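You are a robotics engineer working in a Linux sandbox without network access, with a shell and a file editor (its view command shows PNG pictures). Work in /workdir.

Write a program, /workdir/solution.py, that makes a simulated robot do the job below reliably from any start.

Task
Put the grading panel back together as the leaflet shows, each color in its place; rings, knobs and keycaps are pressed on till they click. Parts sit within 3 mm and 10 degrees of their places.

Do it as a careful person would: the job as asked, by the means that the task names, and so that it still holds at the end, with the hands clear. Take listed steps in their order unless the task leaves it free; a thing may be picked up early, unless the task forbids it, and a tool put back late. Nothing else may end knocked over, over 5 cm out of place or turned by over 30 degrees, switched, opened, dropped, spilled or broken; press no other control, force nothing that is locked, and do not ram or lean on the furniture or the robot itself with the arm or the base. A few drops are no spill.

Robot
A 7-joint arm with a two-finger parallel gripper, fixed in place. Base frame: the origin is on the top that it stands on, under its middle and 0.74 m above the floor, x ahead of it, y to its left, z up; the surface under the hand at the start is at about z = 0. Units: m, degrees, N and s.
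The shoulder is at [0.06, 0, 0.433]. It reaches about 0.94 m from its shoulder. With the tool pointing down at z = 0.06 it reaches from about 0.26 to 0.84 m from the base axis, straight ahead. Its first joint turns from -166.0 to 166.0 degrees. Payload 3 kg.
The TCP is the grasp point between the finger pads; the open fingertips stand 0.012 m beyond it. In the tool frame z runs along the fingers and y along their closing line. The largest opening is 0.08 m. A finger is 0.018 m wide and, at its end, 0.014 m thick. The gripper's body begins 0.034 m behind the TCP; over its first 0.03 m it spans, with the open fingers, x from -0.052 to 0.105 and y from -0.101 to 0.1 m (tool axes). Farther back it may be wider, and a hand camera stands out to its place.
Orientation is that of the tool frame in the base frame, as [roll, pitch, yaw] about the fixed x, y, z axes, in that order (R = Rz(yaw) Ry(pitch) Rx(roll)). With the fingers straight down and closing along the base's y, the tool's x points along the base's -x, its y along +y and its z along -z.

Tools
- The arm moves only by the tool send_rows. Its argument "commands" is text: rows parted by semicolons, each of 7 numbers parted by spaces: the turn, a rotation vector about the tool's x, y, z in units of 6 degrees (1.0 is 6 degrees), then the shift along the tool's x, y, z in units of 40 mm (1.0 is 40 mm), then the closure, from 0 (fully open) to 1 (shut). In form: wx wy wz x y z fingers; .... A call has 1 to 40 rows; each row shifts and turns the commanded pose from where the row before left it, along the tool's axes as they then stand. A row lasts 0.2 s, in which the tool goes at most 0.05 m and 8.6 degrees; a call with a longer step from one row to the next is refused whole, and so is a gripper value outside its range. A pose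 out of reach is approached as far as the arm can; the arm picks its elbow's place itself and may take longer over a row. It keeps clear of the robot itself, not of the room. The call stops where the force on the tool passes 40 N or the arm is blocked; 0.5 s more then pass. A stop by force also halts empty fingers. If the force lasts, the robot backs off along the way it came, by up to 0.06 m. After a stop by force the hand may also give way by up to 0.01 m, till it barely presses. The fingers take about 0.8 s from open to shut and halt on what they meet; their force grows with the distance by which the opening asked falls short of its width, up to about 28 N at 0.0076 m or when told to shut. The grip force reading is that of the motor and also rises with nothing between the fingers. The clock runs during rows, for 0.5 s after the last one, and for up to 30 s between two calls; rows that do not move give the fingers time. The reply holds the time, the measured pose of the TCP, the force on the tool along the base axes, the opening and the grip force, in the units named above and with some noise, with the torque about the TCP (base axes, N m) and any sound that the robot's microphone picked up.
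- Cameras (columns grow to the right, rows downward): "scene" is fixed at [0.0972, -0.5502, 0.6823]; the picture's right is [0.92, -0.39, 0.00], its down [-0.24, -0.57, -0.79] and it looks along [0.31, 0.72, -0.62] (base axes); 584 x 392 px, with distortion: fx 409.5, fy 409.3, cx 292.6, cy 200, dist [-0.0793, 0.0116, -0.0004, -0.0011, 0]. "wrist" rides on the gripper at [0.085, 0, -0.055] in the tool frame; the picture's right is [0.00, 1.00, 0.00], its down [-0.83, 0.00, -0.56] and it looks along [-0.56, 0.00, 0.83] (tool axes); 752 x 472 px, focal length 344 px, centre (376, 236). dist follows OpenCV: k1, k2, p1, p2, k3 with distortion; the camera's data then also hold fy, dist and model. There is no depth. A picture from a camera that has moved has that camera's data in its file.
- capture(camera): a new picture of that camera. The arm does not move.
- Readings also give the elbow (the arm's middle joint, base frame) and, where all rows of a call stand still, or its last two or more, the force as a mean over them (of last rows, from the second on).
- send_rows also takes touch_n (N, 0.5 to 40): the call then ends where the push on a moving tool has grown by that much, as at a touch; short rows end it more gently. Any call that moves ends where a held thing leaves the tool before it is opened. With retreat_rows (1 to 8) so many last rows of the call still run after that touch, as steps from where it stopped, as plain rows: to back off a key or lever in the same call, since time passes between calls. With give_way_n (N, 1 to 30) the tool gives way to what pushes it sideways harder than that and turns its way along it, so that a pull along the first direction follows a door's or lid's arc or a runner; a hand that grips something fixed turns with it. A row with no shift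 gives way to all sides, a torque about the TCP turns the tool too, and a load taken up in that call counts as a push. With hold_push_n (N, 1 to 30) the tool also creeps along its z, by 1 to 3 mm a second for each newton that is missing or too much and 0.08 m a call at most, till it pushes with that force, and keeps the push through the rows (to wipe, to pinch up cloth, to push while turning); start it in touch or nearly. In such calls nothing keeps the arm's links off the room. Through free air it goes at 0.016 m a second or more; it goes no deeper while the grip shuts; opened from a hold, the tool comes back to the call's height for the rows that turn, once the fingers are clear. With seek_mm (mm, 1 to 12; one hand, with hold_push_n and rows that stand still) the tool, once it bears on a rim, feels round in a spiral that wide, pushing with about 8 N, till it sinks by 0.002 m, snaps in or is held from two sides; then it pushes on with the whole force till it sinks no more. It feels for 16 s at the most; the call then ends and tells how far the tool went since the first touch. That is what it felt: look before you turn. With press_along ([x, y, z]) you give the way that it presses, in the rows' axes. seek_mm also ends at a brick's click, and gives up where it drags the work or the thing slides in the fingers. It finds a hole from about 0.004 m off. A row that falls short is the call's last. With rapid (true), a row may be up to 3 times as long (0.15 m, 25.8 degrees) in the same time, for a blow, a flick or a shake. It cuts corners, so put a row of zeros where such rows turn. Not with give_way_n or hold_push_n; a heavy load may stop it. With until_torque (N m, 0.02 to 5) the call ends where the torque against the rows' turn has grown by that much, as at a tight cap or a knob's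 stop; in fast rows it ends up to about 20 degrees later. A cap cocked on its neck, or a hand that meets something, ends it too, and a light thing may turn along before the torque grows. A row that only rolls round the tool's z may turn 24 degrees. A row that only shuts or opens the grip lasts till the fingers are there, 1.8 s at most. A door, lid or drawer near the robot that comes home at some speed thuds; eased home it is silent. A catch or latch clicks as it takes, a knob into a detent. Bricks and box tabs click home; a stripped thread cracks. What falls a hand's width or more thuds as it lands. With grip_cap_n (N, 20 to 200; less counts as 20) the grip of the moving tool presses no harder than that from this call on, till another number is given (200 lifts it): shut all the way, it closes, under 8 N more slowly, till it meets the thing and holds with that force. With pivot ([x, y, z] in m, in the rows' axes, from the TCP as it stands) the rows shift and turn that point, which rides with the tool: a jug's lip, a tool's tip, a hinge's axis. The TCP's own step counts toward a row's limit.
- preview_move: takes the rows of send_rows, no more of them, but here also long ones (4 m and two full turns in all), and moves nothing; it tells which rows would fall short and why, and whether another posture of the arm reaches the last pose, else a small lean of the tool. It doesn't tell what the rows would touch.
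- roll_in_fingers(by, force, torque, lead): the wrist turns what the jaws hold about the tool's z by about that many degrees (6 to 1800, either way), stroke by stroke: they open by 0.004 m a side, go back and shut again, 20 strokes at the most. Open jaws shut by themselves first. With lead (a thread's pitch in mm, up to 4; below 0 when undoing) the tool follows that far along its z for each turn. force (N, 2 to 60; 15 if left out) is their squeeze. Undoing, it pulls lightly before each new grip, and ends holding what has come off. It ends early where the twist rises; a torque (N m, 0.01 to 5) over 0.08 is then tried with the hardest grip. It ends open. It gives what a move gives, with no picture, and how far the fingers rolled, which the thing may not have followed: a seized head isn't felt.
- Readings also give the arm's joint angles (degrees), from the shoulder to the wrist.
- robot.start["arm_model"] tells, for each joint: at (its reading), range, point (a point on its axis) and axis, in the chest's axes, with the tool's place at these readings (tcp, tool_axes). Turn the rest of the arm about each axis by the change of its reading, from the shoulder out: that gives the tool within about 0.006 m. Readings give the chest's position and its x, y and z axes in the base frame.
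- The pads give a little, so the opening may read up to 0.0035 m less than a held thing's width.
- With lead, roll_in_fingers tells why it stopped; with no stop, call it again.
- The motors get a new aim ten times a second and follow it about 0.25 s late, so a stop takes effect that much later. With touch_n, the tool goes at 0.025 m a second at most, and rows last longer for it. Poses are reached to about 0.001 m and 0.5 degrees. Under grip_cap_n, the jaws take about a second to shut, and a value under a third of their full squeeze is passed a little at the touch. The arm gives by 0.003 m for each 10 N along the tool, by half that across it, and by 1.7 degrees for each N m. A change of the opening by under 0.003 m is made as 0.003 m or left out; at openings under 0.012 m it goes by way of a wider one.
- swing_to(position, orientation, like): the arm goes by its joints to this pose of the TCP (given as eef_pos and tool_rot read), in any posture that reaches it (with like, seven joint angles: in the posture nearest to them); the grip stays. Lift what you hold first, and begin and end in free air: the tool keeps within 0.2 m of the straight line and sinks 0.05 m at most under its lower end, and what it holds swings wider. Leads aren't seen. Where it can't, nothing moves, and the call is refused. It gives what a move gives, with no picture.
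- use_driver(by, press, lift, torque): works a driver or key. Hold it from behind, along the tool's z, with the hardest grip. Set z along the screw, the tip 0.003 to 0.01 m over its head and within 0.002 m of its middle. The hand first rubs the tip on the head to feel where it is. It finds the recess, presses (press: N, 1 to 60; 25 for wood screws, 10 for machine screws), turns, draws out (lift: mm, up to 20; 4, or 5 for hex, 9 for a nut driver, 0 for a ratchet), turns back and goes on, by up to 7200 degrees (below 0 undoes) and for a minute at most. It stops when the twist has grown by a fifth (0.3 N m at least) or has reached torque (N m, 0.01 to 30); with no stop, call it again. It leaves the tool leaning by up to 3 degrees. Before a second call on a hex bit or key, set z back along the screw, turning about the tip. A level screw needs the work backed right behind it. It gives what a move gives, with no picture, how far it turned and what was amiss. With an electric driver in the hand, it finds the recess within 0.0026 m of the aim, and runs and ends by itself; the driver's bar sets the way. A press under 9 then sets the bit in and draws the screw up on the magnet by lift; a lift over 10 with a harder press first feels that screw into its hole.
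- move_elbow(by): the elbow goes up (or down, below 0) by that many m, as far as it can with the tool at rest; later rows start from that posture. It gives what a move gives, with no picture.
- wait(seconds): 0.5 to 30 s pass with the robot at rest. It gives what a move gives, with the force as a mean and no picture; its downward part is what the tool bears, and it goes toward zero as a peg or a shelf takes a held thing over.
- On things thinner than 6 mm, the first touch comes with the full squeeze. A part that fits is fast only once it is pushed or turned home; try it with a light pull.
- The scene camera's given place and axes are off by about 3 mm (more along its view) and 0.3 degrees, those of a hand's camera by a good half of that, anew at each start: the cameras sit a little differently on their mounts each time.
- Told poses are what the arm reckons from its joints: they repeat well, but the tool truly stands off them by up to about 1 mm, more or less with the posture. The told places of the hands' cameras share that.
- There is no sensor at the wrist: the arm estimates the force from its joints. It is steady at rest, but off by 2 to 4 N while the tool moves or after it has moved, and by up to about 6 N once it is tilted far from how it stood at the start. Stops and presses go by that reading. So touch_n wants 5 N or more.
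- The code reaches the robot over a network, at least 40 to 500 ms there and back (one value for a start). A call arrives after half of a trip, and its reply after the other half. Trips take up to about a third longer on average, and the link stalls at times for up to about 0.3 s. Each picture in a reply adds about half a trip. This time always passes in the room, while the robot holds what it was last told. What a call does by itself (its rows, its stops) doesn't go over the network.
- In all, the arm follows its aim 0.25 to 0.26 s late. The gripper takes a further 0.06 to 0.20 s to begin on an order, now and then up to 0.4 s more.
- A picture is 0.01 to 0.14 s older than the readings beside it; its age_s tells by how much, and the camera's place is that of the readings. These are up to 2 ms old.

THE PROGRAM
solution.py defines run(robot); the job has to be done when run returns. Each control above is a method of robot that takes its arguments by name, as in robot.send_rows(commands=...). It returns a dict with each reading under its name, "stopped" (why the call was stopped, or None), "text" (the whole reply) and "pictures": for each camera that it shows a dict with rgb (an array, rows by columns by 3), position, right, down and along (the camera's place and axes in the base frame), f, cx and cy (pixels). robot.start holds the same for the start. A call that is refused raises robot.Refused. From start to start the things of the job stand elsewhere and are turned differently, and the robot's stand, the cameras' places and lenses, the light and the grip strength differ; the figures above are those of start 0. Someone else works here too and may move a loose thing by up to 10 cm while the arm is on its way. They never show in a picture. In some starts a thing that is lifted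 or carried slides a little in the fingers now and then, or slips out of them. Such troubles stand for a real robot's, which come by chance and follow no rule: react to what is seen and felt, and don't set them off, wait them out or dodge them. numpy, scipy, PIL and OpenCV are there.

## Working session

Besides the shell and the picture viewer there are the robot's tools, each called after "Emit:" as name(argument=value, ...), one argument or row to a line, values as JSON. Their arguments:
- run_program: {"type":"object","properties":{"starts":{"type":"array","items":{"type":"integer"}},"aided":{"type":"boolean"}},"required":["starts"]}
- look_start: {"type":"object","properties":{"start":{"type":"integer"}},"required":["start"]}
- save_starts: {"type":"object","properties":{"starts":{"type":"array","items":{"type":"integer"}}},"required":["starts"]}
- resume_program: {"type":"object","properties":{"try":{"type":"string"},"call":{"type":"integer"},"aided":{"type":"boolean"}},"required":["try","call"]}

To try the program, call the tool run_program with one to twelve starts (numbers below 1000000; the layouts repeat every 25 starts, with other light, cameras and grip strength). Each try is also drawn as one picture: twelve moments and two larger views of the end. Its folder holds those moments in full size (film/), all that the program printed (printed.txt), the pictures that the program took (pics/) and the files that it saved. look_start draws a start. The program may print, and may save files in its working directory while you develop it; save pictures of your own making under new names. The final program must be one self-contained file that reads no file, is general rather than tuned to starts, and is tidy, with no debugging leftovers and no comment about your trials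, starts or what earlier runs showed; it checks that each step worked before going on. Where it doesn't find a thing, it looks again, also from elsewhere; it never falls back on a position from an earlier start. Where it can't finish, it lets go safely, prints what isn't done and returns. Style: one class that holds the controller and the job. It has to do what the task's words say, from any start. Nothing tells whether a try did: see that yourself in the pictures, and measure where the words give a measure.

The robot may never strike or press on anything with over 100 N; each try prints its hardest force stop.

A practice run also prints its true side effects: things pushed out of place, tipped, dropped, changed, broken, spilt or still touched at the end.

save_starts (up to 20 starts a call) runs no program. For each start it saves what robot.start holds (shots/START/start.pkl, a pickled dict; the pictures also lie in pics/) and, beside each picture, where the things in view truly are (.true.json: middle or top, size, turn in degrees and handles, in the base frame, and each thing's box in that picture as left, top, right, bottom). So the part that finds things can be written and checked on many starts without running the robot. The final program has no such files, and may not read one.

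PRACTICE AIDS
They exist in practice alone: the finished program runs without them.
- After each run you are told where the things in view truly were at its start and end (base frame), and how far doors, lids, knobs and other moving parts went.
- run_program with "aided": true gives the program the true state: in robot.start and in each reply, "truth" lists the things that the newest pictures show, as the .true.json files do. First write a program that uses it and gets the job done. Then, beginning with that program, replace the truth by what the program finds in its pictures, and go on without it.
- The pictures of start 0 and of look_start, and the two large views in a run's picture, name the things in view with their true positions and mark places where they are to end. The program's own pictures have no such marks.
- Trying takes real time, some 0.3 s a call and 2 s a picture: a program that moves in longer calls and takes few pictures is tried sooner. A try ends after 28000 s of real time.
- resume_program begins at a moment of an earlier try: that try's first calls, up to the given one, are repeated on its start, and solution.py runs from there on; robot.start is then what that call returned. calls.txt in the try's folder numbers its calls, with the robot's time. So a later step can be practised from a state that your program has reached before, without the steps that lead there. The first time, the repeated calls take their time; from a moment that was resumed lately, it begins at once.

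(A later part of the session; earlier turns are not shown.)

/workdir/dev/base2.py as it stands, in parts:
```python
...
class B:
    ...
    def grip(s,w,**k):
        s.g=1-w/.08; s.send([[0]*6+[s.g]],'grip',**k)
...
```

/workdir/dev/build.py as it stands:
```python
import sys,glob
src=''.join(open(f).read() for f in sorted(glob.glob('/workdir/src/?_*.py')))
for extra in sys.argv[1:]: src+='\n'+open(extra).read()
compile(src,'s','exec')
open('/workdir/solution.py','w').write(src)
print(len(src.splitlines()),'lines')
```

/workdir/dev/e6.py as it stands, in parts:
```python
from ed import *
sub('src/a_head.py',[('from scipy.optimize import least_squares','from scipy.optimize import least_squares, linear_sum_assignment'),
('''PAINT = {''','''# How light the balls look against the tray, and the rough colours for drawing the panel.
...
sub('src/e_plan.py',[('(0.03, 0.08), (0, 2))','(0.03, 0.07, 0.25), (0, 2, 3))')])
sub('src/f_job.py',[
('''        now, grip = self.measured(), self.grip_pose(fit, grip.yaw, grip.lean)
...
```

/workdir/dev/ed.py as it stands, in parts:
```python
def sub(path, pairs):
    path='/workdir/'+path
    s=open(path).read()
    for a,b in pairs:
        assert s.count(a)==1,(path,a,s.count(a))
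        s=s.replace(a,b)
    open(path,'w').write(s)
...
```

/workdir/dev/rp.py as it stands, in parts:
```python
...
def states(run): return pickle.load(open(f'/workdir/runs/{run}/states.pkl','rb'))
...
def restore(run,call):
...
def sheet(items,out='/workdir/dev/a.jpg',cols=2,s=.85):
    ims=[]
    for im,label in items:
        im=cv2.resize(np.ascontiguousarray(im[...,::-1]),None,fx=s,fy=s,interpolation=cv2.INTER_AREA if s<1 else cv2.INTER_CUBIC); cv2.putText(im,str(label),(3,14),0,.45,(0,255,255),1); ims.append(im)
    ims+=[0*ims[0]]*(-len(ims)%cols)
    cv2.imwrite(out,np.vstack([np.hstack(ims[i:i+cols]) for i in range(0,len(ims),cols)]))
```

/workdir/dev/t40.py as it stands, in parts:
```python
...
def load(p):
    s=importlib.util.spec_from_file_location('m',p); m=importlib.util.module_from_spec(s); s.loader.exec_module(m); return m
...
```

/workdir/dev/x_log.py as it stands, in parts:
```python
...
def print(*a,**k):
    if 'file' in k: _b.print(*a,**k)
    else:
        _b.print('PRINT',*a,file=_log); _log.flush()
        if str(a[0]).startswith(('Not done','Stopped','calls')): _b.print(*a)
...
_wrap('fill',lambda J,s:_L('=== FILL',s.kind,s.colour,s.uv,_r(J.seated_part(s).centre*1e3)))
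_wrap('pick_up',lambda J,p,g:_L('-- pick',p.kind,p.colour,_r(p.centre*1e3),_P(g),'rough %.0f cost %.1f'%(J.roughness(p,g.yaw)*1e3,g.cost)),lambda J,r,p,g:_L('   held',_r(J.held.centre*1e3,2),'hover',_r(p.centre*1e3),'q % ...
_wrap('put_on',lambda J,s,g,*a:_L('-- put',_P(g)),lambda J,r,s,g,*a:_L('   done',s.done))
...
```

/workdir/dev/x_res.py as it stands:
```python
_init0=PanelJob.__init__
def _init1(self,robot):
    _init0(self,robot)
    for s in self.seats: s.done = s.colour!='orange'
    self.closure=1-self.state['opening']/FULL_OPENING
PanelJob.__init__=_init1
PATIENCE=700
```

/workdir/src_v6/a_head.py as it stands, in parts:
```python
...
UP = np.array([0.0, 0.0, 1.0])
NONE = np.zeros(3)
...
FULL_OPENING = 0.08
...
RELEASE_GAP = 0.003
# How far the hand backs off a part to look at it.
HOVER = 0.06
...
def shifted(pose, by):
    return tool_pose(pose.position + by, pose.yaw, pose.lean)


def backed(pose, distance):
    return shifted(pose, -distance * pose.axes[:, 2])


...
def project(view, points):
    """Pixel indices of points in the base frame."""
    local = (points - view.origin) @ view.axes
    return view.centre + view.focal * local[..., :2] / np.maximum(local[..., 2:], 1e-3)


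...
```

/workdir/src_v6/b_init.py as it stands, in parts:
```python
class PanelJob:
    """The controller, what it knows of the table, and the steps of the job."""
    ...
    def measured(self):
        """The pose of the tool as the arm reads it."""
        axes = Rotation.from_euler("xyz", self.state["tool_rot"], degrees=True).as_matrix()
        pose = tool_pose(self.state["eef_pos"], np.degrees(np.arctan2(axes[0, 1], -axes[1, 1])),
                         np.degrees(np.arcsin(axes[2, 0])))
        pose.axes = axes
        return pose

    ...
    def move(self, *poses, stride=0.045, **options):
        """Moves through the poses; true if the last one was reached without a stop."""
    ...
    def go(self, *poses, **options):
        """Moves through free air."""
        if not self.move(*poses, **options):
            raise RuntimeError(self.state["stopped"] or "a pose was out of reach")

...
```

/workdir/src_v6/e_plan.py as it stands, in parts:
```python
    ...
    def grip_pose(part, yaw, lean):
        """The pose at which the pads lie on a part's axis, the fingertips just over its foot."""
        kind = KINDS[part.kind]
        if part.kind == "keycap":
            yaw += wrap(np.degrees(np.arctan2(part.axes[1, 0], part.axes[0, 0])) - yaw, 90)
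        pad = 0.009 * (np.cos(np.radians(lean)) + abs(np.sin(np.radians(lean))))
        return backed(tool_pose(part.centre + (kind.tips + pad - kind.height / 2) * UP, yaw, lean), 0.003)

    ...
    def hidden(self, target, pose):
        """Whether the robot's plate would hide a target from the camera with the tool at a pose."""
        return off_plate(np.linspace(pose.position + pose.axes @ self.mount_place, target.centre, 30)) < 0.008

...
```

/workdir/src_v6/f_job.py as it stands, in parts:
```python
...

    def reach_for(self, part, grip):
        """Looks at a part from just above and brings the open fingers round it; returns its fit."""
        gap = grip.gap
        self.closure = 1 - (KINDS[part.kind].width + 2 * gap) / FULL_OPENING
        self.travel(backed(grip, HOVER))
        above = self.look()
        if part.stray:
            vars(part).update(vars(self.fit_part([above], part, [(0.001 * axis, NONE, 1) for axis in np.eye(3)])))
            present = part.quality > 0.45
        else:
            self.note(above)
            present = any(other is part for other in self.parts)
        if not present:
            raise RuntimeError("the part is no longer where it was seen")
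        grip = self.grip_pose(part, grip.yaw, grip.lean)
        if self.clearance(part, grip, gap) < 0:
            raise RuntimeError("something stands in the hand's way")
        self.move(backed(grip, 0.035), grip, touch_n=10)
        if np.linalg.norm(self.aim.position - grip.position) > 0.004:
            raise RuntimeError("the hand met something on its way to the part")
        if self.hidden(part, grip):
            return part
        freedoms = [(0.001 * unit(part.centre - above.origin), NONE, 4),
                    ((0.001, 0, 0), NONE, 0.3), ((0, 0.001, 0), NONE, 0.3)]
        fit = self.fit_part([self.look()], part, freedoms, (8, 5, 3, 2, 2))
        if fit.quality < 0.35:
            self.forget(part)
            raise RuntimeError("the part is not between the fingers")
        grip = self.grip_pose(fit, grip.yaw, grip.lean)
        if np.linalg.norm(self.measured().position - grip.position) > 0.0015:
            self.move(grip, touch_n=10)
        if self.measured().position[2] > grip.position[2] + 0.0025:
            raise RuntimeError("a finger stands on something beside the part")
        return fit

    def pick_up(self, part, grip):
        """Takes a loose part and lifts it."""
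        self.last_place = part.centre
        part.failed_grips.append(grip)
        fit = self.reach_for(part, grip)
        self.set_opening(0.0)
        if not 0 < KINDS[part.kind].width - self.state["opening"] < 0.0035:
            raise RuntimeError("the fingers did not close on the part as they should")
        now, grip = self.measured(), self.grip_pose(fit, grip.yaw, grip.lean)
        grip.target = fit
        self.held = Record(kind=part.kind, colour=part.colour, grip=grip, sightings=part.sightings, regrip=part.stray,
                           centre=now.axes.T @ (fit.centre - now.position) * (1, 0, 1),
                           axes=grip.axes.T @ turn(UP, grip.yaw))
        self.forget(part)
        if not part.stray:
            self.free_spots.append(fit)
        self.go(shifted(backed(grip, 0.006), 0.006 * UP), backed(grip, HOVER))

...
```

Emit:
resume_program(
  try="027_start705",
  call=371,
  aided=true,
)

```text
start 705: the program ran to its end; ended at 707 s after 121 calls; force stops 1, the hardest at 40 N; side effects: none; picture: runs/029_start705/film.png
truly, at the start (base frame, m): grading panel middle [0.242, 0.397, 0.019], turned -92.0 degrees; black trackball middle [0.285, 0.638, 0.022], turned 89.0 degrees; grey trackball middle [0.37, 0.637, 0.022], turned 89.0 degrees; white trackball middle [0.2, 0.64, 0.022], turned 89.0 degrees; trackball ring middle [0.2, 0.763, 0.011], turned 74.0 degrees; trackball ring middle [0.287, 0.738, 0.011], turned 89.0 degrees; trackball ring middle [0.372, 0.737, 0.011], turned 89.0 degrees; red knob middle [0.295, 0.175, 0.014], turned 90.0 degrees; green knob middle [0.295, 0.035, 0.014], turned 90.0 degrees; blue knob middle [0.345, 0.105, 0.014], turned 90.0 degrees; white knob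 middle [0.195, 0.105, 0.014], turned 90.0 degrees; white knob middle [0.245, 0.105, 0.014], turned 90.0 degrees; white knob middle [0.395, 0.175, 0.014], turned 90.0 degrees; yellow keycap middle [0.195, 0.035, 0.012], turned -99.0 degrees; yellow keycap middle [0.345, 0.175, 0.012], turned -90.0 degrees; teal keycap middle [0.245, 0.175, 0.012], turned -81.0 degrees
truly, at the end (base frame, m): grading panel middle [0.243, 0.396, 0.019], turned -92.0 degrees; black trackball middle [0.199, 0.49, 0.029], turned 91.0 degrees; grey trackball middle [0.197, 0.397, 0.029], turned 104.0 degrees; white trackball middle [0.194, 0.305, 0.029], turned 103.0 degrees; trackball ring middle [0.197, 0.397, 0.033], turned -77.0 degrees; trackball ring middle [0.194, 0.305, 0.033], turned 179.0 degrees; trackball ring middle [0.2, 0.489, 0.033], turned -76.0 degrees; red knob middle [0.314, 0.509, 0.038], turned 122.0 degrees; green knob middle [0.313, 0.463, 0.038], turned 135.0 degrees; blue knob middle [0.311, 0.417, 0.038], turned 134.0 degrees; white knob middle [0.31, 0.371, 0.038], turned 135.0 degrees; white knob middle [0.309, 0.325, 0.038], turned 105.0 degrees; white knob middle [0.307, 0.279, 0.038], turned 106.0 degrees; yellow keycap middle [0.267, 0.511, 0.037], turned -92.0 degrees; yellow keycap middle [0.266, 0.478, 0.037], turned -2.0 degrees; teal keycap middle [0.265, 0.445, 0.037], turned -2.0 degrees
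Not done: one orange keycap is not on its seat.
Not done: one orange keycap is not on its seat.
calls 121 pics 47 real 225 s
```

```bash
cd /workdir && grep -v -E "preview|capture|note" runs/029_start705/log.txt | sed -n '/=== FILL/,$p' | cut -c1-260 | head -40; python3 - <<'EOF'
import pickle
S=pickle.load(open('/workdir/runs/029_start705/states.pkl','rb'))
seen=set()
for s in S:
    T=s['truth'] or []
    if isinstance(T,dict): T=T.get('things',[])
    for t in T:
        if ('orange' in t['name'] or 'tray' in t['name']):
            k=(t['name'],tuple(t['centre']))
            if k not in seen: seen.add(k); print(s['call'],t)
EOF
```

```text
=== FILL keycap orange (0.049440000000000005, 0.0201) [263.8, 345.2, 37.1]
-- pick keycap orange [410.8, 7.9, 11.5] pose [410.8, 7.9, 19.0] yaw 187 twist 186 lean 0 rough 152 cost 2.5
100 send_rows 19 {} t 677.8 [410.7, 8.1, 79.5] [180.0, 0.2, -172.8] F [-0.8, 1.2, -2.4] op 0.033 0.1 J [0, 27, -6, 156, -35, -5, 22]  
102 send_rows 3 {'touch_n': 10} t 681.2 [409.5, 8.3, 23.3] [180.0, 0.1, -167.1] F [1.0, 0.6, -0.7] op 0.033 0.0 J [6, 40, -11, 150, -34, -13, 18] stopped in row 3: the force on the tool passed its limit at 40 N (the readings are from after the stop); the c 
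PRINT orange keycap: the hand met something on its way to the part
!! recover RuntimeError: the hand met something on its way to the part
103 send_rows 1 {} t 682.2 [409.5, 8.3, 23.3] [180.0, 0.1, -167.1] F [1.1, 0.8, -0.4] op 0.039 0.0 J [6, 40, -11, 150, -34, -13, 18]  
104 send_rows 3 {} t 683.4 [409.6, 8.3, 83.4] [180.0, 0.1, -167.1] F [-0.4, 1.8, -0.6] op 0.039 0.0 J [-1, 26, -5, 156, -37, -4, 17]  
105 send_rows 7 {} t 685.3 [479.9, 9.5, 329.8] [180.0, 0.1, -167.1] F [1.3, 1.2, 0.6] op 0.039 0.1 J [-31, -15, 33, 149, 12, 44, -20]  
106 swing_to 1 {'position': [0.41, 0.01, 0.33], 'orientation': [-180.0, -20.47, -178.71], 'like': [1.29, 0.0, 0.0, 140.0, 0.0, 60.0, 0.0]} t 687.0 [410.5, 7.7, 329.5] [-179.8, -20.4, -179.0] F [-0.1, 1.7, -1.5] op 0.039 0.0 J [1, -13, 0, 147, 0, 66, 0]  
-- pick keycap orange [410.1, 8.2, 11.5] pose [410.1, 8.2, 19.0] yaw 103 twist 102 lean 0 rough 122 cost 2.7
110 send_rows 19 {} t 692.1 [409.7, 8.3, 79.5] [179.9, -0.3, 103.2] F [-0.7, 1.0, -1.7] op 0.033 0.0 J [0, 27, -3, 158, -18, -5, 92]  
112 send_rows 3 {'touch_n': 10} t 695.5 [409.5, 8.3, 23.1] [179.9, -0.3, 102.8] F [0.7, 0.6, 0.2] op 0.033 0.1 J [2, 40, -4, 152, -15, -12, 91] stopped in row 3: the force on the tool changed by as much as was asked; the commanded pose now lies on the ro 
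PRINT orange keycap: the hand met something on its way to the part
!! recover RuntimeError: the hand met something on its way to the part
113 send_rows 1 {} t 696.5 [409.5, 8.3, 23.2] [179.9, -0.3, 102.8] F [0.4, 0.9, -0.1] op 0.039 0.1 J [3, 40, -4, 152, -15, -12, 91]  
114 send_rows 3 {} t 697.6 [409.4, 8.2, 82.3] [179.9, -0.3, 102.8] F [0.8, 1.9, -1.1] op 0.039 0.2 J [0, 26, -2, 158, -16, -5, 90]  
115 send_rows 7 {} t 699.6 [480.0, 9.4, 330.2] [179.9, -0.2, 102.7] F [-0.7, 1.4, -0.6] op 0.039 0.1 J [-15, -13, 16, 149, 6, 43, 74]  
116 swing_to 1 {'position': [0.41, 0.01, 0.33], 'orientation': [-180.0, -20.56, -178.67], 'like': [1.33, 0.0, 0.0, 140.0, 0.0, 60.0, 0.0]} t 702.1 [410.3, 7.9, 329.8] [179.8, -20.6, -178.4] F [-0.7, 0.9, -0.3] op 0.039 0.0 J [0, -13, 0, 147, 0, 67, 0]  
=== FILL keycap orange (0.01648, 0.0201) [264.8, 378.1, 37.1]
=== FILL keycap orange (0.049440000000000005, 0.0201) [263.8, 345.2, 37.1]
=== FILL keycap orange (0.01648, 0.0201) [264.8, 378.1, 37.1]
=== FILL keycap orange (0.01648, 0.0201) [264.8, 378.1, 37.1]
=== FILL keycap orange (0.049440000000000005, 0.0201) [263.8, 345.2, 37.1]
118 swing_to 1 {'position': [0.41, 0.23, 0.33], 'orientation': [-180.0, 0.0, -146.91], 'like': [33.09, 0.0, 0.0, 140.0, 0.0, 60.0, 0.0]} t 703.7 [411.7, 229.9, 330.2] [-179.9, -0.1, -147.1] F [0.3, 1.1, -1.2] op 0.039 0.0 J [17, -13, 15, 149, 5, 43, -3]  
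119 swing_to 1 {'position': [0.21, 0.32, 0.33], 'orientation': [-180.0, -9.85, -115.1], 'like': [64.9, 0.0, 0.0, 140.0, 0.0, 60.0, 0.0]} t 705.8 [208.1, 316.6, 330.5] [180.0, -9.8, -115.0] F [-1.2, 1.8, -1.2] op 0.039 0.0 J [63, -20, 2, 154, 0, 55, 0]  
PRINT Not done: one orange keycap is not on its seat.
PRINT Not done: one orange keycap is not on its seat.
120 swing_to 1 {'position': [0.21, 0.32, 0.33], 'orientation': [-180.0, -9.85, -115.1], 'like': [64.9, 0.0, 0.0, 140.0, 0.0, 60.0, 0.0]} t 706.6 [208.5, 316.5, 330.3] [179.9, -9.8, -115.1] F [-1.2, 1.8, -1.2] op 0.039 0.0 J [62, -20, 2, 154, 0, 55, 0]  
PRINT calls 121 pics 47 real 225 s
7 {'name': 'orange keycap', 'centre': [0.245, 0.035, 0.012], 'size': [0.019, 0.019, 0.015], 'yaw': -90.0, 'tilt': 0, 'foot_top_z': [0.004, 0.019]}
```

```bash
cd /workdir/dev && cat ed.py && python3 - <<'EOF'
from ed import *
sub('src/f_job.py',[
('''    def reach_for(self, part, grip):
''','''    def come_down(self, grip, may_stay_high):
        """Brings the open fingers down to a grip; returns the shift by which a rim under one of them raises it."""
        self.move(*(backed(grip, mm / 1000) for mm in (35, 8, 6, 4, 2, 0)), touch_n=10)
        short = self.aim.position - grip.position
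        if may_stay_high and 0.002 < short[2] < 0.007:
            rise = (short[2] + 0.001) * UP
            self.go(shifted(grip, rise))
            return rise
        if np.linalg.norm(short) > 0.004:
            raise RuntimeError("the hand met something on its way to the part")
        return NONE

    def reach_for(self, part, grip):
'''),
('''        self.move(backed(grip, 0.035), grip, touch_n=10)
        if np.linalg.norm(self.aim.position - grip.position) > 0.004:
            raise RuntimeError("the hand met something on its way to the part")
        if self.hidden(part, grip):
''','''        rise = self.come_down(grip, len(part.failed_grips) > 2)
        if self.hidden(part, grip):
'''),
('''        grip = self.grip_pose(fit, grip.yaw, grip.lean)
        if np.linalg.norm(self.measured().position - grip.position) > 0.0015:
            self.move(grip, touch_n=10)
        if self.measured().position[2] > grip.position[2] + 0.0025:
''','''        grip = shifted(self.grip_pose(fit, grip.yaw, grip.lean), rise)
        if np.linalg.norm(self.measured().position - grip.position) > 0.0015:
            self.move(grip, touch_n=10)
        if self.measured().position[2] > grip.position[2] + GRIP_SLACK:
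'''),
('''        """Takes a loose part and lifts it."""''','''        """Takes a loose part and lifts it; one that lay tipped or was caught too high has to be gripped anew."""'''),
('''        self.held = Record(kind=part.kind, colour=part.colour, grip=grip, sightings=part.sightings, regrip=part.stray,
''','''        regrip = part.stray or now.position[2] > grip.position[2] + GRIP_SLACK
        self.held = Record(kind=part.kind, colour=part.colour, grip=grip, sightings=part.sightings, regrip=regrip,
'''),
('''        if not part.stray:
            self.free_spots''','''        if not regrip:
            self.free_spots'''),
])
sub('src/a_head.py',[('''# How far the hand backs off''','''# How much higher than planned a grip may be and still bear the pressing.
GRIP_SLACK = 0.0025
# How far the hand backs off''')])
EOF
cd .. && sed -i 's/PATIENCE=700/PATIENCE=900/' dev/x_res.py && sed -i "s/_r(J.free_spots\[-1\].centre\*1e3),'q %.2f'%getattr(J.free_spots\[-1\],'quality',-1)/_r(J.held.grip.target.centre*1e3),'q %.2f'%getattr(J.held.grip.target,'quality',-1),'regrip',J.held.regrip/" dev/x_log.py && python3 dev/build.py dev/x_res.py dev/x_log.py
```

```text
def sub(path, pairs):
    path='/workdir/'+path
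    s=open(path).read()
    for a,b in pairs:
        assert s.count(a)==1,(path,a,s.count(a))
        s=s.replace(a,b)
    open(path,'w').write(s)
def cut(path,a,b,new=''):
    path='/workdir/'+path
    s=open(path).read(); i=s.index(a); j=s.index(b,i); open(path,'w').write(s[:i]+new+s[j:])
1478 lines
```

Emit:
resume_program(
  try="027_start705",
  call=371,
  aided=true,
)

```text
start 705: the program ran to its end; ended at 911 s after 250 calls; force stops 0; side effects: none; picture: runs/030_start705/film.png
truly, at the start (base frame, m): grading panel middle [0.242, 0.397, 0.019], turned -92.0 degrees; black trackball middle [0.285, 0.638, 0.022], turned 89.0 degrees; grey trackball middle [0.37, 0.637, 0.022], turned 89.0 degrees; white trackball middle [0.2, 0.64, 0.022], turned 89.0 degrees; trackball ring middle [0.2, 0.763, 0.011], turned 74.0 degrees; trackball ring middle [0.287, 0.738, 0.011], turned 89.0 degrees; trackball ring middle [0.372, 0.737, 0.011], turned 89.0 degrees; red knob middle [0.295, 0.175, 0.014], turned 90.0 degrees; green knob middle [0.295, 0.035, 0.014], turned 90.0 degrees; blue knob middle [0.345, 0.105, 0.014], turned 90.0 degrees; white knob middle [0.195, 0.105, 0.014], turned 90.0 degrees; white knob middle [0.245, 0.105, 0.014], turned 90.0 degrees; white knob middle [0.395, 0.175, 0.014], turned 90.0 degrees; yellow keycap middle [0.195, 0.035, 0.012], turned -99.0 degrees; yellow keycap middle [0.345, 0.175, 0.012], turned -90.0 degrees; teal keycap middle [0.245, 0.175, 0.012], turned -81.0 degrees
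truly, at the end (base frame, m): grading panel middle [0.243, 0.396, 0.019], turned -92.0 degrees; black trackball middle [0.199, 0.49, 0.029], turned 91.0 degrees; grey trackball middle [0.197, 0.397, 0.029], turned 104.0 degrees; white trackball middle [0.194, 0.305, 0.029], turned 103.0 degrees; trackball ring middle [0.197, 0.397, 0.033], turned -77.0 degrees; trackball ring middle [0.194, 0.305, 0.033], turned 179.0 degrees; trackball ring middle [0.2, 0.489, 0.033], turned -76.0 degrees; red knob middle [0.314, 0.509, 0.038], turned 122.0 degrees; green knob middle [0.313, 0.463, 0.038], turned 135.0 degrees; blue knob middle [0.312, 0.417, 0.038], turned 134.0 degrees; white knob middle [0.31, 0.371, 0.038], turned 135.0 degrees; white knob middle [0.309, 0.325, 0.038], turned 105.0 degrees; white knob middle [0.307, 0.279, 0.038], turned 106.0 degrees; yellow keycap middle [0.267, 0.511, 0.037], turned -92.0 degrees; yellow keycap middle [0.266, 0.478, 0.037], turned -2.0 degrees; teal keycap middle [0.265, 0.445, 0.037], turned -2.0 degrees
Not done: one orange keycap is not on its seat.
calls 250 pics 82 real 315 s
```

```bash
cd /workdir && grep -v -E "preview|capture|note" runs/030_start705/log.txt | sed -n '/=== FILL/,$p' | grep -E "FILL|PRINT|pick|held|touch_n|set_down|put|done|stopped" | cut -c1-230 | head -70; grep -n -E "note|panel" runs/030_start705/log.txt | head -50 | cut -c1-150
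```

```text
=== FILL keycap orange (0.049440000000000005, 0.0201) [263.8, 345.1, 37.1]
-- pick keycap orange [245.6, 33.8, 11.5] pose [246.6, 33.8, 21.4] yaw 179 twist 171 lean 20 rough 17 cost 2.0
140 send_rows 7 {'touch_n': 10} t 762.7 [247.5, 34.4, 21.6] [-180.0, -19.8, 179.8] F [-0.8, 1.7, -0.4] op 0.033 0.1 J [1, 39, -5, 162, -44, -3, 40]  
   held [-2.88, 0.0, 10.86] hover [246.4, 34.5, 11.5] q 0.91 close [246.6, 34.7, 10.5] q 0.79 regrip False L [0.67, 0.92, 0.83, 0.82, 0.81, 0.76]
-- put pose [263.8, 346.1, 47.0] yaw 268 twist 205 lean 20
149 send_rows 12 {'touch_n': 6} t 772.8 [263.7, 347.0, 51.0] [180.0, -20.0, -91.5] F [0.3, 1.6, 0.0] op 0.0184 35.1 J [20, 44, 34, 132, -57, 43, 15] stopped in row 10: the force on the tool changed by as much as was asked; the com
150 send_rows 5 {'hold_push_n': 20, 'press_along': [-0.34, -0.0, 0.94], 'seek_mm': 4} t 777.0 [262.8, 348.3, 46.6] [179.7, -20.1, -91.3] F [1.7, 1.8, 1.2] op 0.0184 35.0 J [21, 44, 33, 132, -57, 43, 15] stopped in row 5: it sank a
   done True
=== FILL keycap orange (0.01648, 0.0201) [264.6, 378.1, 36.8]
-- pick keycap orange [410.8, 7.4, 11.5] pose [410.8, 7.4, 19.0] yaw 194 twist 193 lean 0 rough 146 cost 2.5
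161 send_rows 7 {'touch_n': 10} t 793.4 [410.5, 8.4, 23.7] [179.7, 0.1, -167.0] F [-1.1, 2.0, -0.8] op 0.033 0.0 J [-1, 39, 5, 152, 13, -12, -23] stopped in row 7: the force on the tool changed by as much as was asked; the command
PRINT orange keycap: the hand met something on its way to the part
-- pick keycap orange [410.3, 8.1, 11.5] pose [410.3, 8.1, 19.0] yaw 103 twist 102 lean 0 rough 116 cost 2.7
171 send_rows 7 {'touch_n': 10} t 808.1 [410.9, 8.5, 23.0] [179.8, 0.0, 101.1] F [0.7, 1.5, 0.3] op 0.033 0.0 J [3, 40, -5, 152, -16, -13, 94] stopped in row 7: the force on the tool changed by as much as was asked; the commanded 
PRINT orange keycap: the hand met something on its way to the part
-- pick keycap orange [410.5, 7.8, 11.5] pose [410.5, 7.8, 19.0] yaw 191 twist 190 lean 0 rough 126 cost 4.4
181 send_rows 7 {'touch_n': 10} t 821.9 [410.4, 7.8, 23.3] [179.9, -0.1, -167.7] F [-0.4, -0.2, 0.3] op 0.033 0.0 J [0, 39, 0, 152, 1, -12, -12] stopped in row 6: the force on the tool changed by as much as was asked; the commande
   held [0.37, -0.0, 13.49] hover [410.4, 8.0, 11.5] q 0.86 close [411.0, 8.2, 10.6] q 0.84 regrip True L [0.92, 0.86, 0.82, 0.95, 1.04]
-- set_down
189 send_rows 15 {'touch_n': 6} t 831.0 [411.6, 8.8, 24.4] [179.9, 0.2, -167.2] F [1.0, 0.1, -1.3] op 0.0178 35.4 J [1, 39, 0, 152, 0, -12, -12] stopped in row 12: the force on the tool changed by as much as was asked; the command
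-- pick keycap orange [411.0, 8.2, 10.6] pose [411.0, 8.2, 18.1] yaw 193 twist 191 lean 0 rough 129 cost 2.4
196 send_rows 7 {'touch_n': 10} t 839.4 [410.5, 8.0, 23.1] [-179.8, -0.3, -165.5] F [-0.1, 1.0, -0.7] op 0.0328 0.0 J [1, 39, 0, 152, 0, -12, -13] stopped in row 6: the force on the tool changed by as much as was asked; the comman
PRINT orange keycap: the hand met something on its way to the part
-- pick keycap orange [410.7, 8.2, 11.5] pose [410.7, 8.2, 19.0] yaw 104 twist 103 lean 0 rough 102 cost 2.6
206 send_rows 7 {'touch_n': 10} t 853.8 [412.9, 6.9, 23.0] [179.5, -0.1, 102.9] F [0.1, 0.2, -1.4] op 0.0328 0.1 J [3, 40, -5, 152, -15, -13, 91] stopped in row 7: the force on the tool changed by as much as was asked; the command
PRINT orange keycap: the hand met something on its way to the part
-- pick keycap orange [411.2, 6.5, 11.5] pose [411.2, 6.5, 19.0] yaw 193 twist 192 lean 0 rough 140 cost 4.5
216 send_rows 7 {'touch_n': 10} t 868.1 [411.3, 5.5, 23.1] [-179.8, 0.0, -166.8] F [0.3, 2.3, -0.1] op 0.0328 0.1 J [1, 39, 0, 152, 1, -12, -13] stopped in row 7: the force on the tool changed by as much as was asked; the commande
   held [-0.16, 0.0, 13.07] hover [411.2, 6.7, 11.5] q 0.89 close [411.4, 6.9, 11.0] q 0.79 regrip True L [0.92, 0.92, 0.84, 0.95, 1.04]
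-- set_down
224 send_rows 15 {'touch_n': 6} t 876.9 [411.2, 7.2, 24.1] [-179.9, 0.0, -166.3] F [0.1, 1.3, -0.6] op 0.0178 35.5 J [1, 39, 0, 152, 1, -12, -13] stopped in row 12: the force on the tool changed by as much as was asked; the comman
=== FILL keycap orange (0.01648, 0.0201) [264.6, 378.1, 36.8]
-- pick keycap orange [411.4, 6.9, 11.0] pose [411.4, 6.9, 18.5] yaw 194 twist 192 lean 0 rough 138 cost 2.4
231 send_rows 7 {'touch_n': 10} t 885.7 [411.9, 6.5, 23.2] [-180.0, 0.1, -164.9] F [-0.6, 0.9, -1.2] op 0.0328 0.1 J [1, 39, 0, 152, 0, -12, -14] stopped in row 7: the force on the tool changed by as much as was asked; the command
PRINT orange keycap: the hand met something on its way to the part
-- pick keycap orange [411.8, 6.9, 11.0] pose [411.8, 6.9, 18.5] yaw 105 twist 104 lean 0 rough 103 cost 2.6
241 send_rows 7 {'touch_n': 10} t 900.0 [410.6, 6.3, 23.1] [-179.9, 0.1, 103.8] F [0.9, 2.7, 2.1] op 0.0328 0.3 J [4, 40, -6, 151, -20, -12, 95] stopped in row 7: the force on the tool changed by as much as was asked; the commande
PRINT orange keycap: the hand met something on its way to the part
=== FILL keycap orange (0.01648, 0.0201) [264.6, 378.1, 36.8]
PRINT Not done: one orange keycap is not on its seat.
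PRINT calls 250 pics 82 real 315 s
1:   panel False None
2:   panel False None
3:   panel False None
4:   panel False None
8:   panel False None
9:   panel False None
10:   panel False None
11:   panel False None
14:   panel False None
15:   panel False None
16:   panel False None
17:   panel False None
20:   panel False None
21:   panel False None
22:   panel False None
23:   panel False None
26:   panel False None
27:   panel False None
28:   panel False None
29:   panel False None
32:   panel False None
33:   panel False None
34:   panel False None
35:   panel False None
39:   panel False None
40:   panel False None
41:   panel False None
42:   panel False None
45:   panel False None
46:   panel False None
47:   panel False None
48:   panel False None
51:   panel False None
52:   panel False None
53:   panel False None
54:   panel False None
57:   panel False None
58:   panel False None
59:   panel False None
60:   panel False None
65:   panel False None
66:   panel False None
67:   panel False None
68:   panel False None
71:   panel False None
72:   panel False None
73:   panel False None
74:   panel False None
77:   panel False None
78:   panel False None
```

```bash
cd /workdir && cat > dev/x_res.py <<'EOF'
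_init0=PanelJob.__init__
def _init1(self,robot):
    _init0(self,robot)
    for s in self.seats: s.done = s.colour!='orange'
    self.closure=1-self.state['opening']/FULL_OPENING
    self.free_spots=[Record(kind='knob',colour='red',centre=np.array([x,y,.0135])) for x in (.195,.245,.295,.345,.395) for y in (.105,.175)]
    self.panel=np.array([.243,.396,0,-91.5])
PanelJob.__init__=_init1
PanelJob.search_table=lambda *a:None
PATIENCE=900
EOF
python3 dev/build.py dev/x_res.py dev/x_log.py
```

```text
1481 lines
```

Emit:
resume_program(
  try="027_start705",
  call=371,
)

```text
start 705: the program ran to its end; ended at 704 s after 132 calls; force stops 0; side effects: none; picture: runs/031_start705/film.png
truly, at the start (base frame, m): grading panel middle [0.242, 0.397, 0.019], turned -92.0 degrees; black trackball middle [0.285, 0.638, 0.022], turned 89.0 degrees; grey trackball middle [0.37, 0.637, 0.022], turned 89.0 degrees; white trackball middle [0.2, 0.64, 0.022], turned 89.0 degrees; trackball ring middle [0.2, 0.763, 0.011], turned 74.0 degrees; trackball ring middle [0.287, 0.738, 0.011], turned 89.0 degrees; trackball ring middle [0.372, 0.737, 0.011], turned 89.0 degrees; red knob middle [0.295, 0.175, 0.014], turned 90.0 degrees; green knob middle [0.295, 0.035, 0.014], turned 90.0 degrees; blue knob middle [0.345, 0.105, 0.014], turned 90.0 degrees; white knob middle [0.195, 0.105, 0.014], turned 90.0 degrees; white knob middle [0.245, 0.105, 0.014], turned 90.0 degrees; white knob middle [0.395, 0.175, 0.014], turned 90.0 degrees; yellow keycap middle [0.195, 0.035, 0.012], turned -99.0 degrees; yellow keycap middle [0.345, 0.175, 0.012], turned -90.0 degrees; teal keycap middle [0.245, 0.175, 0.012], turned -81.0 degrees
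truly, at the end (base frame, m): grading panel middle [0.243, 0.396, 0.019], turned -92.0 degrees; black trackball middle [0.199, 0.489, 0.029], turned 91.0 degrees; grey trackball middle [0.197, 0.397, 0.029], turned 104.0 degrees; white trackball middle [0.194, 0.305, 0.029], turned 103.0 degrees; trackball ring middle [0.197, 0.397, 0.033], turned -77.0 degrees; trackball ring middle [0.194, 0.305, 0.033], turned 178.0 degrees; trackball ring middle [0.2, 0.489, 0.033], turned -77.0 degrees; red knob middle [0.314, 0.508, 0.038], turned 122.0 degrees; green knob middle [0.313, 0.462, 0.038], turned 134.0 degrees; blue knob middle [0.311, 0.417, 0.038], turned 134.0 degrees; white knob middle [0.31, 0.371, 0.038], turned 135.0 degrees; white knob middle [0.309, 0.325, 0.038], turned 105.0 degrees; white knob middle [0.307, 0.279, 0.038], turned 106.0 degrees; yellow keycap middle [0.267, 0.51, 0.037], turned -92.0 degrees; yellow keycap middle [0.266, 0.477, 0.037], turned -2.0 degrees; teal keycap middle [0.265, 0.444, 0.037], turned -2.0 degrees
calls 132 pics 38 real 144 s
```

```bash
cd /workdir && grep -v -E "preview|capture|note" runs/031_start705/log.txt | sed -n '/=== FILL/,$p' | grep -E "FILL|PRINT|pick|held|set_down|put|done|snap|click" | cut -c1-200 | head -40; cat dev/ends.py; python3 dev/ends.py 031
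```

```text
=== FILL keycap orange (0.049440000000000005, 0.0201) [263.8, 345.1, 37.2]
-- pick keycap orange [410.0, 7.5, 11.5] pose [410.0, 7.5, 19.0] yaw 192 twist 191 lean 0 rough 166 cost 2.6
PRINT orange keycap: the hand met something on its way to the part
-- pick keycap orange [409.9, 8.1, 11.5] pose [409.9, 8.1, 19.0] yaw 103 twist 102 lean 0 rough 134 cost 2.8
PRINT orange keycap: the hand met something on its way to the part
-- pick keycap orange [245.6, 34.3, 11.5] pose [246.6, 34.3, 21.4] yaw 180 twist 172 lean 20 rough 19 cost 2.0
   held [-2.35, 0.0, 8.97] hover [246.5, 34.5, 11.5] q 0.74 close [246.8, 34.6, 10.5] q 0.77 regrip False L [0.67, 0.84, 0.9, 0.82, 0.82, 0.82]
-- put pose [263.8, 346.1, 47.0] yaw 268 twist 205 lean 20
93 send_rows 5 {'hold_push_n': 20, 'press_along': [-0.34, -0.0, 0.94], 'seek_mm': 4} t 654.6 [262.6, 348.2, 45.1] [-179.8, -20.2, -91.5] F [1.0, 0.9, 0.3] op 0.0184 35.1 J [46, 37, 11, 134, -35, 31, 2
   done True
=== FILL keycap orange (0.01648, 0.0201) [265.0, 378.1, 36.8]
-- pick keycap orange [410.1, 7.8, 11.5] pose [410.1, 7.8, 19.0] yaw 192 twist 191 lean 0 rough 141 cost 4.5
   held [-1.06, -0.0, 12.93] hover [410.5, 7.9, 11.5] q 0.91 close [410.7, 8.2, 11.1] q 0.81 regrip True L [0.86, 0.95, 0.84, 0.99, 0.99]
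-- set_down
-- pick keycap orange [395.0, 105.0, 11.5] pose [395.0, 105.0, 19.0] yaw 197 twist 180 lean 0 rough 0 cost 0.0
   held [-0.68, -0.0, 8.14] hover [393.5, 104.4, 11.5] q 0.86 close [393.8, 104.4, 11.2] q 0.84 regrip False L [0.88, 0.86, 0.95, 0.84, 0.99, 0.99]
-- put pose [265.0, 378.1, 44.3] yaw 268 twist 207 lean 0
126 send_rows 5 {'hold_push_n': 20, 'press_along': [0.0, -0.0, 1.0], 'seek_mm': 4} t 697.0 [263.3, 378.3, 44.8] [-179.7, 1.0, -92.1] F [-0.7, -0.3, 0.7] op 0.0184 34.7 J [55, 37, 0, 141, -28, 0, -3] s
   done True
PRINT calls 132 pics 38 real 144 s
import cv2,glob,sys,os,numpy as np
A=[]
for d in sorted(glob.glob('/workdir/runs/%s_*'%sys.argv[1])):
    im=cv2.imread(d+'/film.png')[600:,640:].copy()
    m=(im[...,0]>230)&(im[...,2]>230)&(im[...,1]<40); ys,xs=np.nonzero(m)
    cx,cy=(int(np.clip(np.median(xs),160,480)),int(np.clip((ys.min()+ys.max())/2,120,280))) if len(xs) else (320,200)
    im=cv2.resize(im[cy-120:cy+120,cx-160:cx+160],(480,360),interpolation=cv2.INTER_CUBIC)
    cv2.putText(im,d.split('start')[-1],(3,350),0,.7,(0,0,255),2); A.append(im)
A+=[0*A[0]]*(-len(A)%4)
cv2.imwrite('/workdir/dev/a.jpg',np.vstack([np.hstack(A[i:i+4]) for i in range(0,len(A),4)]))
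```

View /workdir/dev/a.jpg

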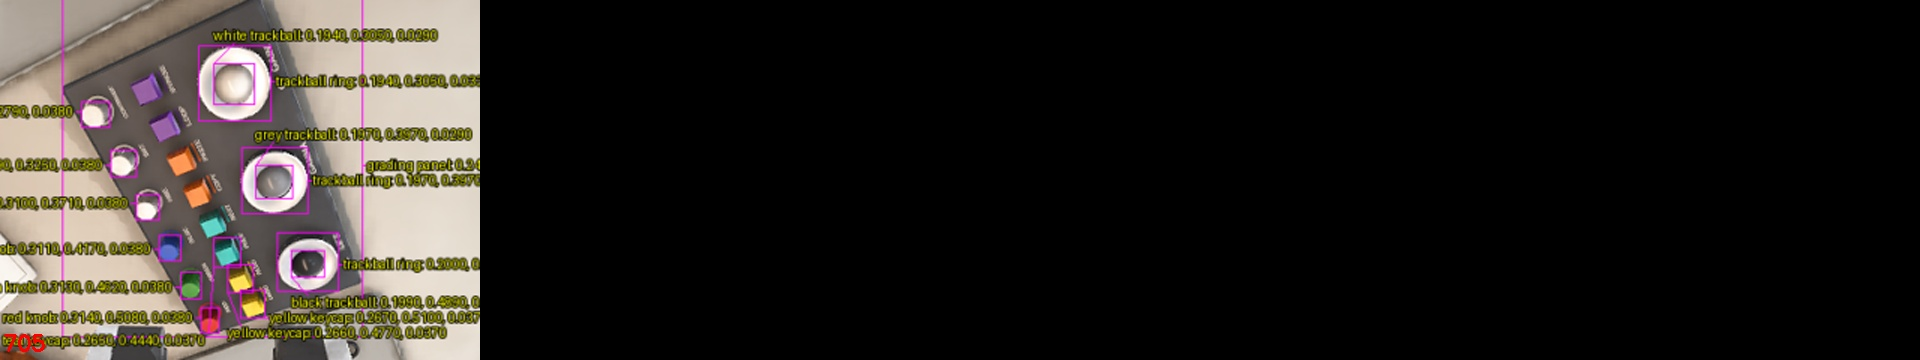

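```bash
cd /workdir && cat dev/x_drop.py dev/x_drop2.py | head -80; grep -l "no longer where" runs/*/log.txt runs/*/printed.txt | wc -l; for f in $(grep -l "no longer where" runs/*/log.txt); do echo $f; grep -E "PRINT|-- pick" $f | grep -B1 -A1 "no longer" | cut -c1-75 | tr '\n' '|'; echo; done | head -90
```

```text
# practice only: opens the fingers at a random point of a carry
_rng=None; _drops=[]
_hover=PanelJob.hover_at
def _drop_hover(J,seat):
    global _rng
    if _rng is None: _rng=np.random.default_rng(int(abs(J.robot.start['pictures']['wrist']['position'][1])*1e7+J.robot.start['pictures']['wrist']['rgb'][::7,::7].sum()))
    if seat.kind in DROP_KINDS and len(_drops)<DROP_N and (not DROP_ONCE or seat not in _drops):
        places=[p for p in J.seat_grips(seat) if p.lean==J.held.grip.lean]
        place=next(filter(J.reachable,places),None)
        if place:
            _drops.append(seat)
            goal=backed(shifted(place,0.02*UP),0.035)
            rows=J.rows(J.route(goal),0.045,7.5)+J.still(3)
            p,R,P=J.aim.position.copy(),J.aim.axes.copy(),[]
            for r in rows:
                p=p+R@np.array(r[3:6])*.04; R=R@turn(np.array(r[:3]),6); P.append(p)
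            out=(abs(J.panel_uv(np.array(P)))-PANEL_HALF).max(1)
            near=np.nonzero(out[:-3]<DROP_MARGIN)[0]
            k=max(0,int(_rng.integers(near[0],max(near[0]+1,len(rows)-5)))-1)
            rows=[list(r) for r in rows]
            for r in rows[k:]: r[6]=0.0
            _L('!! DROP at row',k,'of',len(rows),_r(P[k]*1e3))
            held=J.held; J.held=None; J.send(rows[:k+4]); J.aim=J.measured(); J.held=held
            if DROP_LOOK:
                J.held=None; J.set_opening(0.0)
                for v in J.panel_views((180,260,100,340)): pass
                seat.done=False; seat.skip=True
                if len(_drops)==DROP_N: raise KeyError('end of experiment')
                J.parts=[p for p in J.parts]; return None
            J.set_opening(0.0); _L('!! no slip noticed')
    return _hover(J,seat)
PanelJob.hover_at=_drop_hover
DROP_KINDS=('ring',); DROP_N=3; DROP_ONCE=True; DROP_MARGIN=0.09; DROP_LOOK=False
_fill=PanelJob.fill
def _f(J,seat):
    if seat.kind in('knob','keycap'):
        J.seats=J.seats[:6]; raise KeyError('end')
    _fill(J,seat)
PanelJob.fill=_f
PATIENCE=900
_wrap('detect_ring',None,lambda J,r,v,k:r and _L('!! stray',_r(r.centre*1e3),'tilt %.0f q %.2f'%(np.degrees(np.arccos(r.axes[2,2])),r.quality),len(v),[t[3] for t in _near(J,r.centre) if 'ring' in t[0]]))
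_run2=run
def run(robot):
    try: _run2(robot)
    except KeyError: pass
29
runs/012_start26/log.txt

runs/012_start30/log.txt

runs/012_start32/log.txt

runs/012_start37/log.txt

runs/012_start42/log.txt

runs/014_start51/log.txt
-- pick keycap purple [185.7, -84.8, 11.5] pose [187.7, -85.1, 21.9] yaw 17|PRINT purple keycap: the part is no longer where it was seen|-- pick keycap purple [194.6, -134.6, 11.5] pose [196.0, -134.8, 21.8] yaw |
runs/014_start57/log.txt
-- pick knob green [279.7, -151.2, 13.5] pose [279.7, -151.2, 21.0] yaw 150|PRINT green knob: the part is no longer where it was seen|-- pick knob green [331.0, -143.4, 13.5] pose [331.0, -143.4, 21.0] yaw 225|
runs/014_start60/log.txt
-- pick knob green [35.0, -292.5, 13.5] pose [35.0, -292.5, 21.0] yaw 90 tw|PRINT green knob: the part is no longer where it was seen|-- pick knob green [63.0, -281.3, 13.5] pose [63.0, -281.3, 21.0] yaw 135 t|
runs/015_start89/log.txt
-- pick ring silver [96.1, 689.9, 11.0] pose [96.1, 689.9, 21.0] yaw 270 tw|PRINT silver ring: the part is no longer where it was seen|-- pick ring silver [112.6, 746.6, 11.0] pose [112.6, 746.6, 21.0] yaw 270 |
runs/016_start111/log.txt
-- pick ring silver [356.4, 670.2, 11.0] pose [356.4, 670.2, 21.0] yaw 240 |PRINT silver ring: the part is no longer where it was seen|-- pick ring silver [140.6, 609.0, 11.0] pose [140.6, 609.0, 21.0] yaw 255 |
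runs/016_start115/log.txt
-- pick keycap teal [395.1, 56.6, 11.5] pose [395.1, 56.6, 19.0] yaw 172 tw|PRINT teal keycap: the part is no longer where it was seen|-- pick keycap teal [327.1, 45.8, 11.5] pose [327.1, 45.8, 19.0] yaw 179 tw|
runs/016_start123/log.txt
-- pick keycap teal [395.2, 36.0, 11.5] pose [395.2, 36.0, 19.0] yaw 164 tw|PRINT teal keycap: the part is no longer where it was seen|PRINT yellow keycap: the part was not found|--|-- pick keycap teal [415.5, -24.0, 11.5] pose [415.5, -24.0, 19.0] yaw 161 |PRINT teal keycap: the part is no longer where it was seen|PRINT teal keycap: the part was not found|-- pick keycap teal [416.2, -25.3, 11.5] pose [416.2, -25.3, 19.0] yaw 161 |PRINT teal keycap: the part is no longer where it was seen|PRINT teal keycap: the part was not found|--|-- pick keycap teal [416.5, -25.2, 11.5] pose [416.5, -25.2, 19.0] yaw 162 |PRINT teal keycap: the part is no longer where it was seen|PRINT teal keycap: the part was not found|--|-- pick knob white [398.5, 104.0, 13.5] pose [398.5, 104.0, 21.0] yaw 195 t|PRINT white knob: the part is no longer where it was seen|PRINT white knob: the part was not found|-- pick knob white [399.0, 104.7, 13.5] pose [399.0, 104.7, 21.0] yaw 195 t|PRINT white knob: the part is no longer where it was seen|PRINT white knob: the part was not found|--|-- pick knob white [398.6, 103.7, 13.5] pose [398.6, 103.7, 21.0] yaw 195 t|PRINT white knob: the part is no longer where it was seen|PRINT white knob: the part was not found|-- pick knob white [399.4, 104.5, 13.5] pose [399.4, 104.5, 21.0] yaw 195 t|PRINT white knob: the part is no longer where it was seen|PRINT white knob: the part was not found|
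runs/018_start125/log.txt
-- pick knob blue [332.6, -53.1, 13.5] pose [332.6, -53.1, 21.0] yaw 165 tw|PRINT blue knob: the part is no longer where it was seen|-- pick knob blue [398.5, -121.7, 13.5] pose [398.5, -121.7, 21.0] yaw 165 |
runs/018_start132/log.txt
-- pick knob white [252.8, -29.2, 13.5] pose [253.8, -29.5, 23.4] yaw 165 t|PRINT white knob: the part is no longer where it was seen|-- pick knob white [292.2, -68.1, 13.5] pose [292.8, -68.2, 22.6] yaw 165 t|
runs/018_start139/log.txt
-- pick keycap purple [193.8, 200.5, 11.5] pose [194.8, 200.2, 21.4] yaw 34|PRINT purple keycap: the part is no longer where it was seen|-- pick keycap purple [193.7, 199.6, 11.5] pose [194.7, 199.4, 21.4] yaw 34|
runs/022_start500/log.txt
-- pick ring silver [380.8, 589.6, 11.0] pose [380.8, 589.6, 21.0] yaw 240 |PRINT silver ring: the part is no longer where it was seen|-- pick ring silver [299.5, 613.6, 11.0] pose [299.5, 613.6, 21.0] yaw 255 |
runs/023_start528/log.txt
-- pick ring silver [519.4, 84.3, 22.6] pose [519.4, 84.3, 32.6] yaw 225 tw|PRINT silver ring: the part is no longer where it was seen|-- pick ring silver [583.6, 104.0, 9.6] pose [583.6, 104.0, 19.6] yaw 120 t|
runs/023_start529/log.txt
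-- pick ring silver [789.3, -297.5, 11.0] pose [789.2, -296.9, 22.6] yaw 28|PRINT silver ring: the part is no longer where it was seen|-- pick ring silver [788.3, -203.0, 11.0] pose [788.3, -203.0, 21.0] yaw 12|
runs/023_start547/log.txt
-- pick ring silver [89.1, 677.9, 8.3] pose [89.1, 677.9, 18.3] yaw 270 twi|PRINT silver ring: the part is no longer where it was seen|-- pick ring silver [88.6, 661.1, 11.0] pose [88.6, 661.1, 21.0] yaw 270 tw|
runs/024_start571/log.txt
-- pick ring silver [307.1, 747.5, 11.0] pose [306.6, 747.1, 22.6] yaw 390 |PRINT silver ring: the part is no longer where it was seen|-- pick ring silver [268.4, 690.8, 11.0] pose [268.4, 690.8, 21.0] yaw 255 |--|-- pick ring silver [269.0, 621.2, 12.1] pose [269.0, 621.2, 22.1] yaw 255 |PRINT silver ring: the part is no longer where it was seen|PRINT silver ring: the part was not found|
```

```bash
cd /workdir && python3 - <<'EOF'
import sys,glob,re,pickle,os
sys.path.insert(0,'dev')
import numpy as np
for f in sorted(glob.glob('runs/*/log.txt')):
    L=open(f).read().splitlines()
    d=os.path.dirname(f)
    if not os.path.exists(d+'/states.pkl'): continue
    if not any('no longer where' in l for l in L): continue
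    try: S=pickle.load(open(d+'/states.pkl','rb'))
    except Exception as e: print(d,e); continue
    for i,l in enumerate(L):
        if 'no longer where' in l and l.startswith(('PRINT','!! rec')):
            nxt=[j for j in range(i,len(L)) if L[j].startswith('-- pick')][:1]
            if not nxt or 'ring' in L[nxt[0]]: continue
            j=nxt[0]; c=np.array(eval(re.search(r'\[.*?\]',L[j]).group()))/1e3
            call=[int(x.split()[0]) for x in L[j:j+8] if re.match(r'\d+ capture',x)][:1]
            if not call: continue
            s=[x for x in S if x['call']==call[0]]
            if not s: continue
            D=sorted((round(1e3*np.linalg.norm((p['centre']-c)[:2]),1),p['kind']) for p in s[0]['parts'] if p.get('sure'))
            print(d[5:],L[j][8:50],D[1:3]); break
EOF
```

```text
012_start26 knob green [352.0, -160.1, 13.0] pose [352 []
012_start30 keycap teal [395.0, 105.3, 11.5] pose [395 []
014_start51 keycap purple [194.6, -134.6, 11.5] pose [ [(np.float64(99.3), 'keycap'), (np.float64(168.2), 'keycap')]
014_start57 knob green [331.0, -143.4, 13.5] pose [331 [(np.float64(35.5), 'knob'), (np.float64(42.5), 'keycap')]
014_start60 knob green [63.0, -281.3, 13.5] pose [63.0 [(np.float64(43.6), 'keycap'), (np.float64(47.4), 'keycap')]
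016_start115 keycap teal [327.1, 45.8, 11.5] pose [327. [(np.float64(33.9), 'keycap'), (np.float64(61.7), 'keycap')]
016_start123 keycap teal [415.5, -24.0, 11.5] pose [415 [(np.float64(953.4), 'ball')]
018_start125 knob blue [398.5, -121.7, 13.5] pose [398. [(np.float64(65.7), 'keycap'), (np.float64(70.7), 'keycap')]
018_start132 knob white [292.2, -68.1, 13.5] pose [292. [(np.float64(44.9), 'keycap'), (np.float64(67.0), 'keycap')]
018_start139 keycap purple [193.7, 199.6, 11.5] pose [1 [(np.float64(148.2), 'keycap')]
```

```bash
cd /workdir && python3 dev/build.py >/dev/null && grep -n -A3 -m1 -- "-- pick" runs/031_start705/log.txt | cut -c1-60; grep -E "^[0-9]+ capture" runs/031_start705/log.txt | tr '\n' ' ' | sed 's/capture//g'; cat > /tmp/t.py <<'EOF'
import sys; sys.path.insert(0,'/workdir/dev')
from rp import *
run='031_start705'
S=states(run); items=[]
for s in S:
    if s['state']['eef_pos'][2]<0.1 and abs(s['state']['eef_pos'][0]-.41)<.01 and len(items)<2:
        J,v,_=restore(run,s['call']); im=v.rgb.copy()
        for hx,hy,col in ((.130,.110,(255,0,0)),(.135,.115,(0,0,255))):
            P=np.array([[.2955+hx,.105-hy+t,.011] for t in np.arange(0,.1,.01)]+[[.2955+hx-t,.105-hy,.011] for t in np.arange(0,.1,.01)])
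            for p in project(v,P): cv2.circle(im,(int(p[0]),int(p[1])),1,col,-1)
        items.append((im,s['call']))
sheet(items,s=1)
EOF
python3 /tmp/t.py
```

```text
93:-- pick keycap orange [410.0, 7.5, 11.5] pose [410.0, 7.5
94-59 send_rows 23 {} t 605.7 [412.4, 8.2, 78.3] [-179.8, 0.
95-60 capture
96-   note 2 sure 2 missing []
5  8  11  14  18  20  22  24  26  28  30  32  34  36  38  40  42  44  46  48  50  52  54  56  60  66  70  76  81  83  90  99  102  107  115  117  122  132  
```

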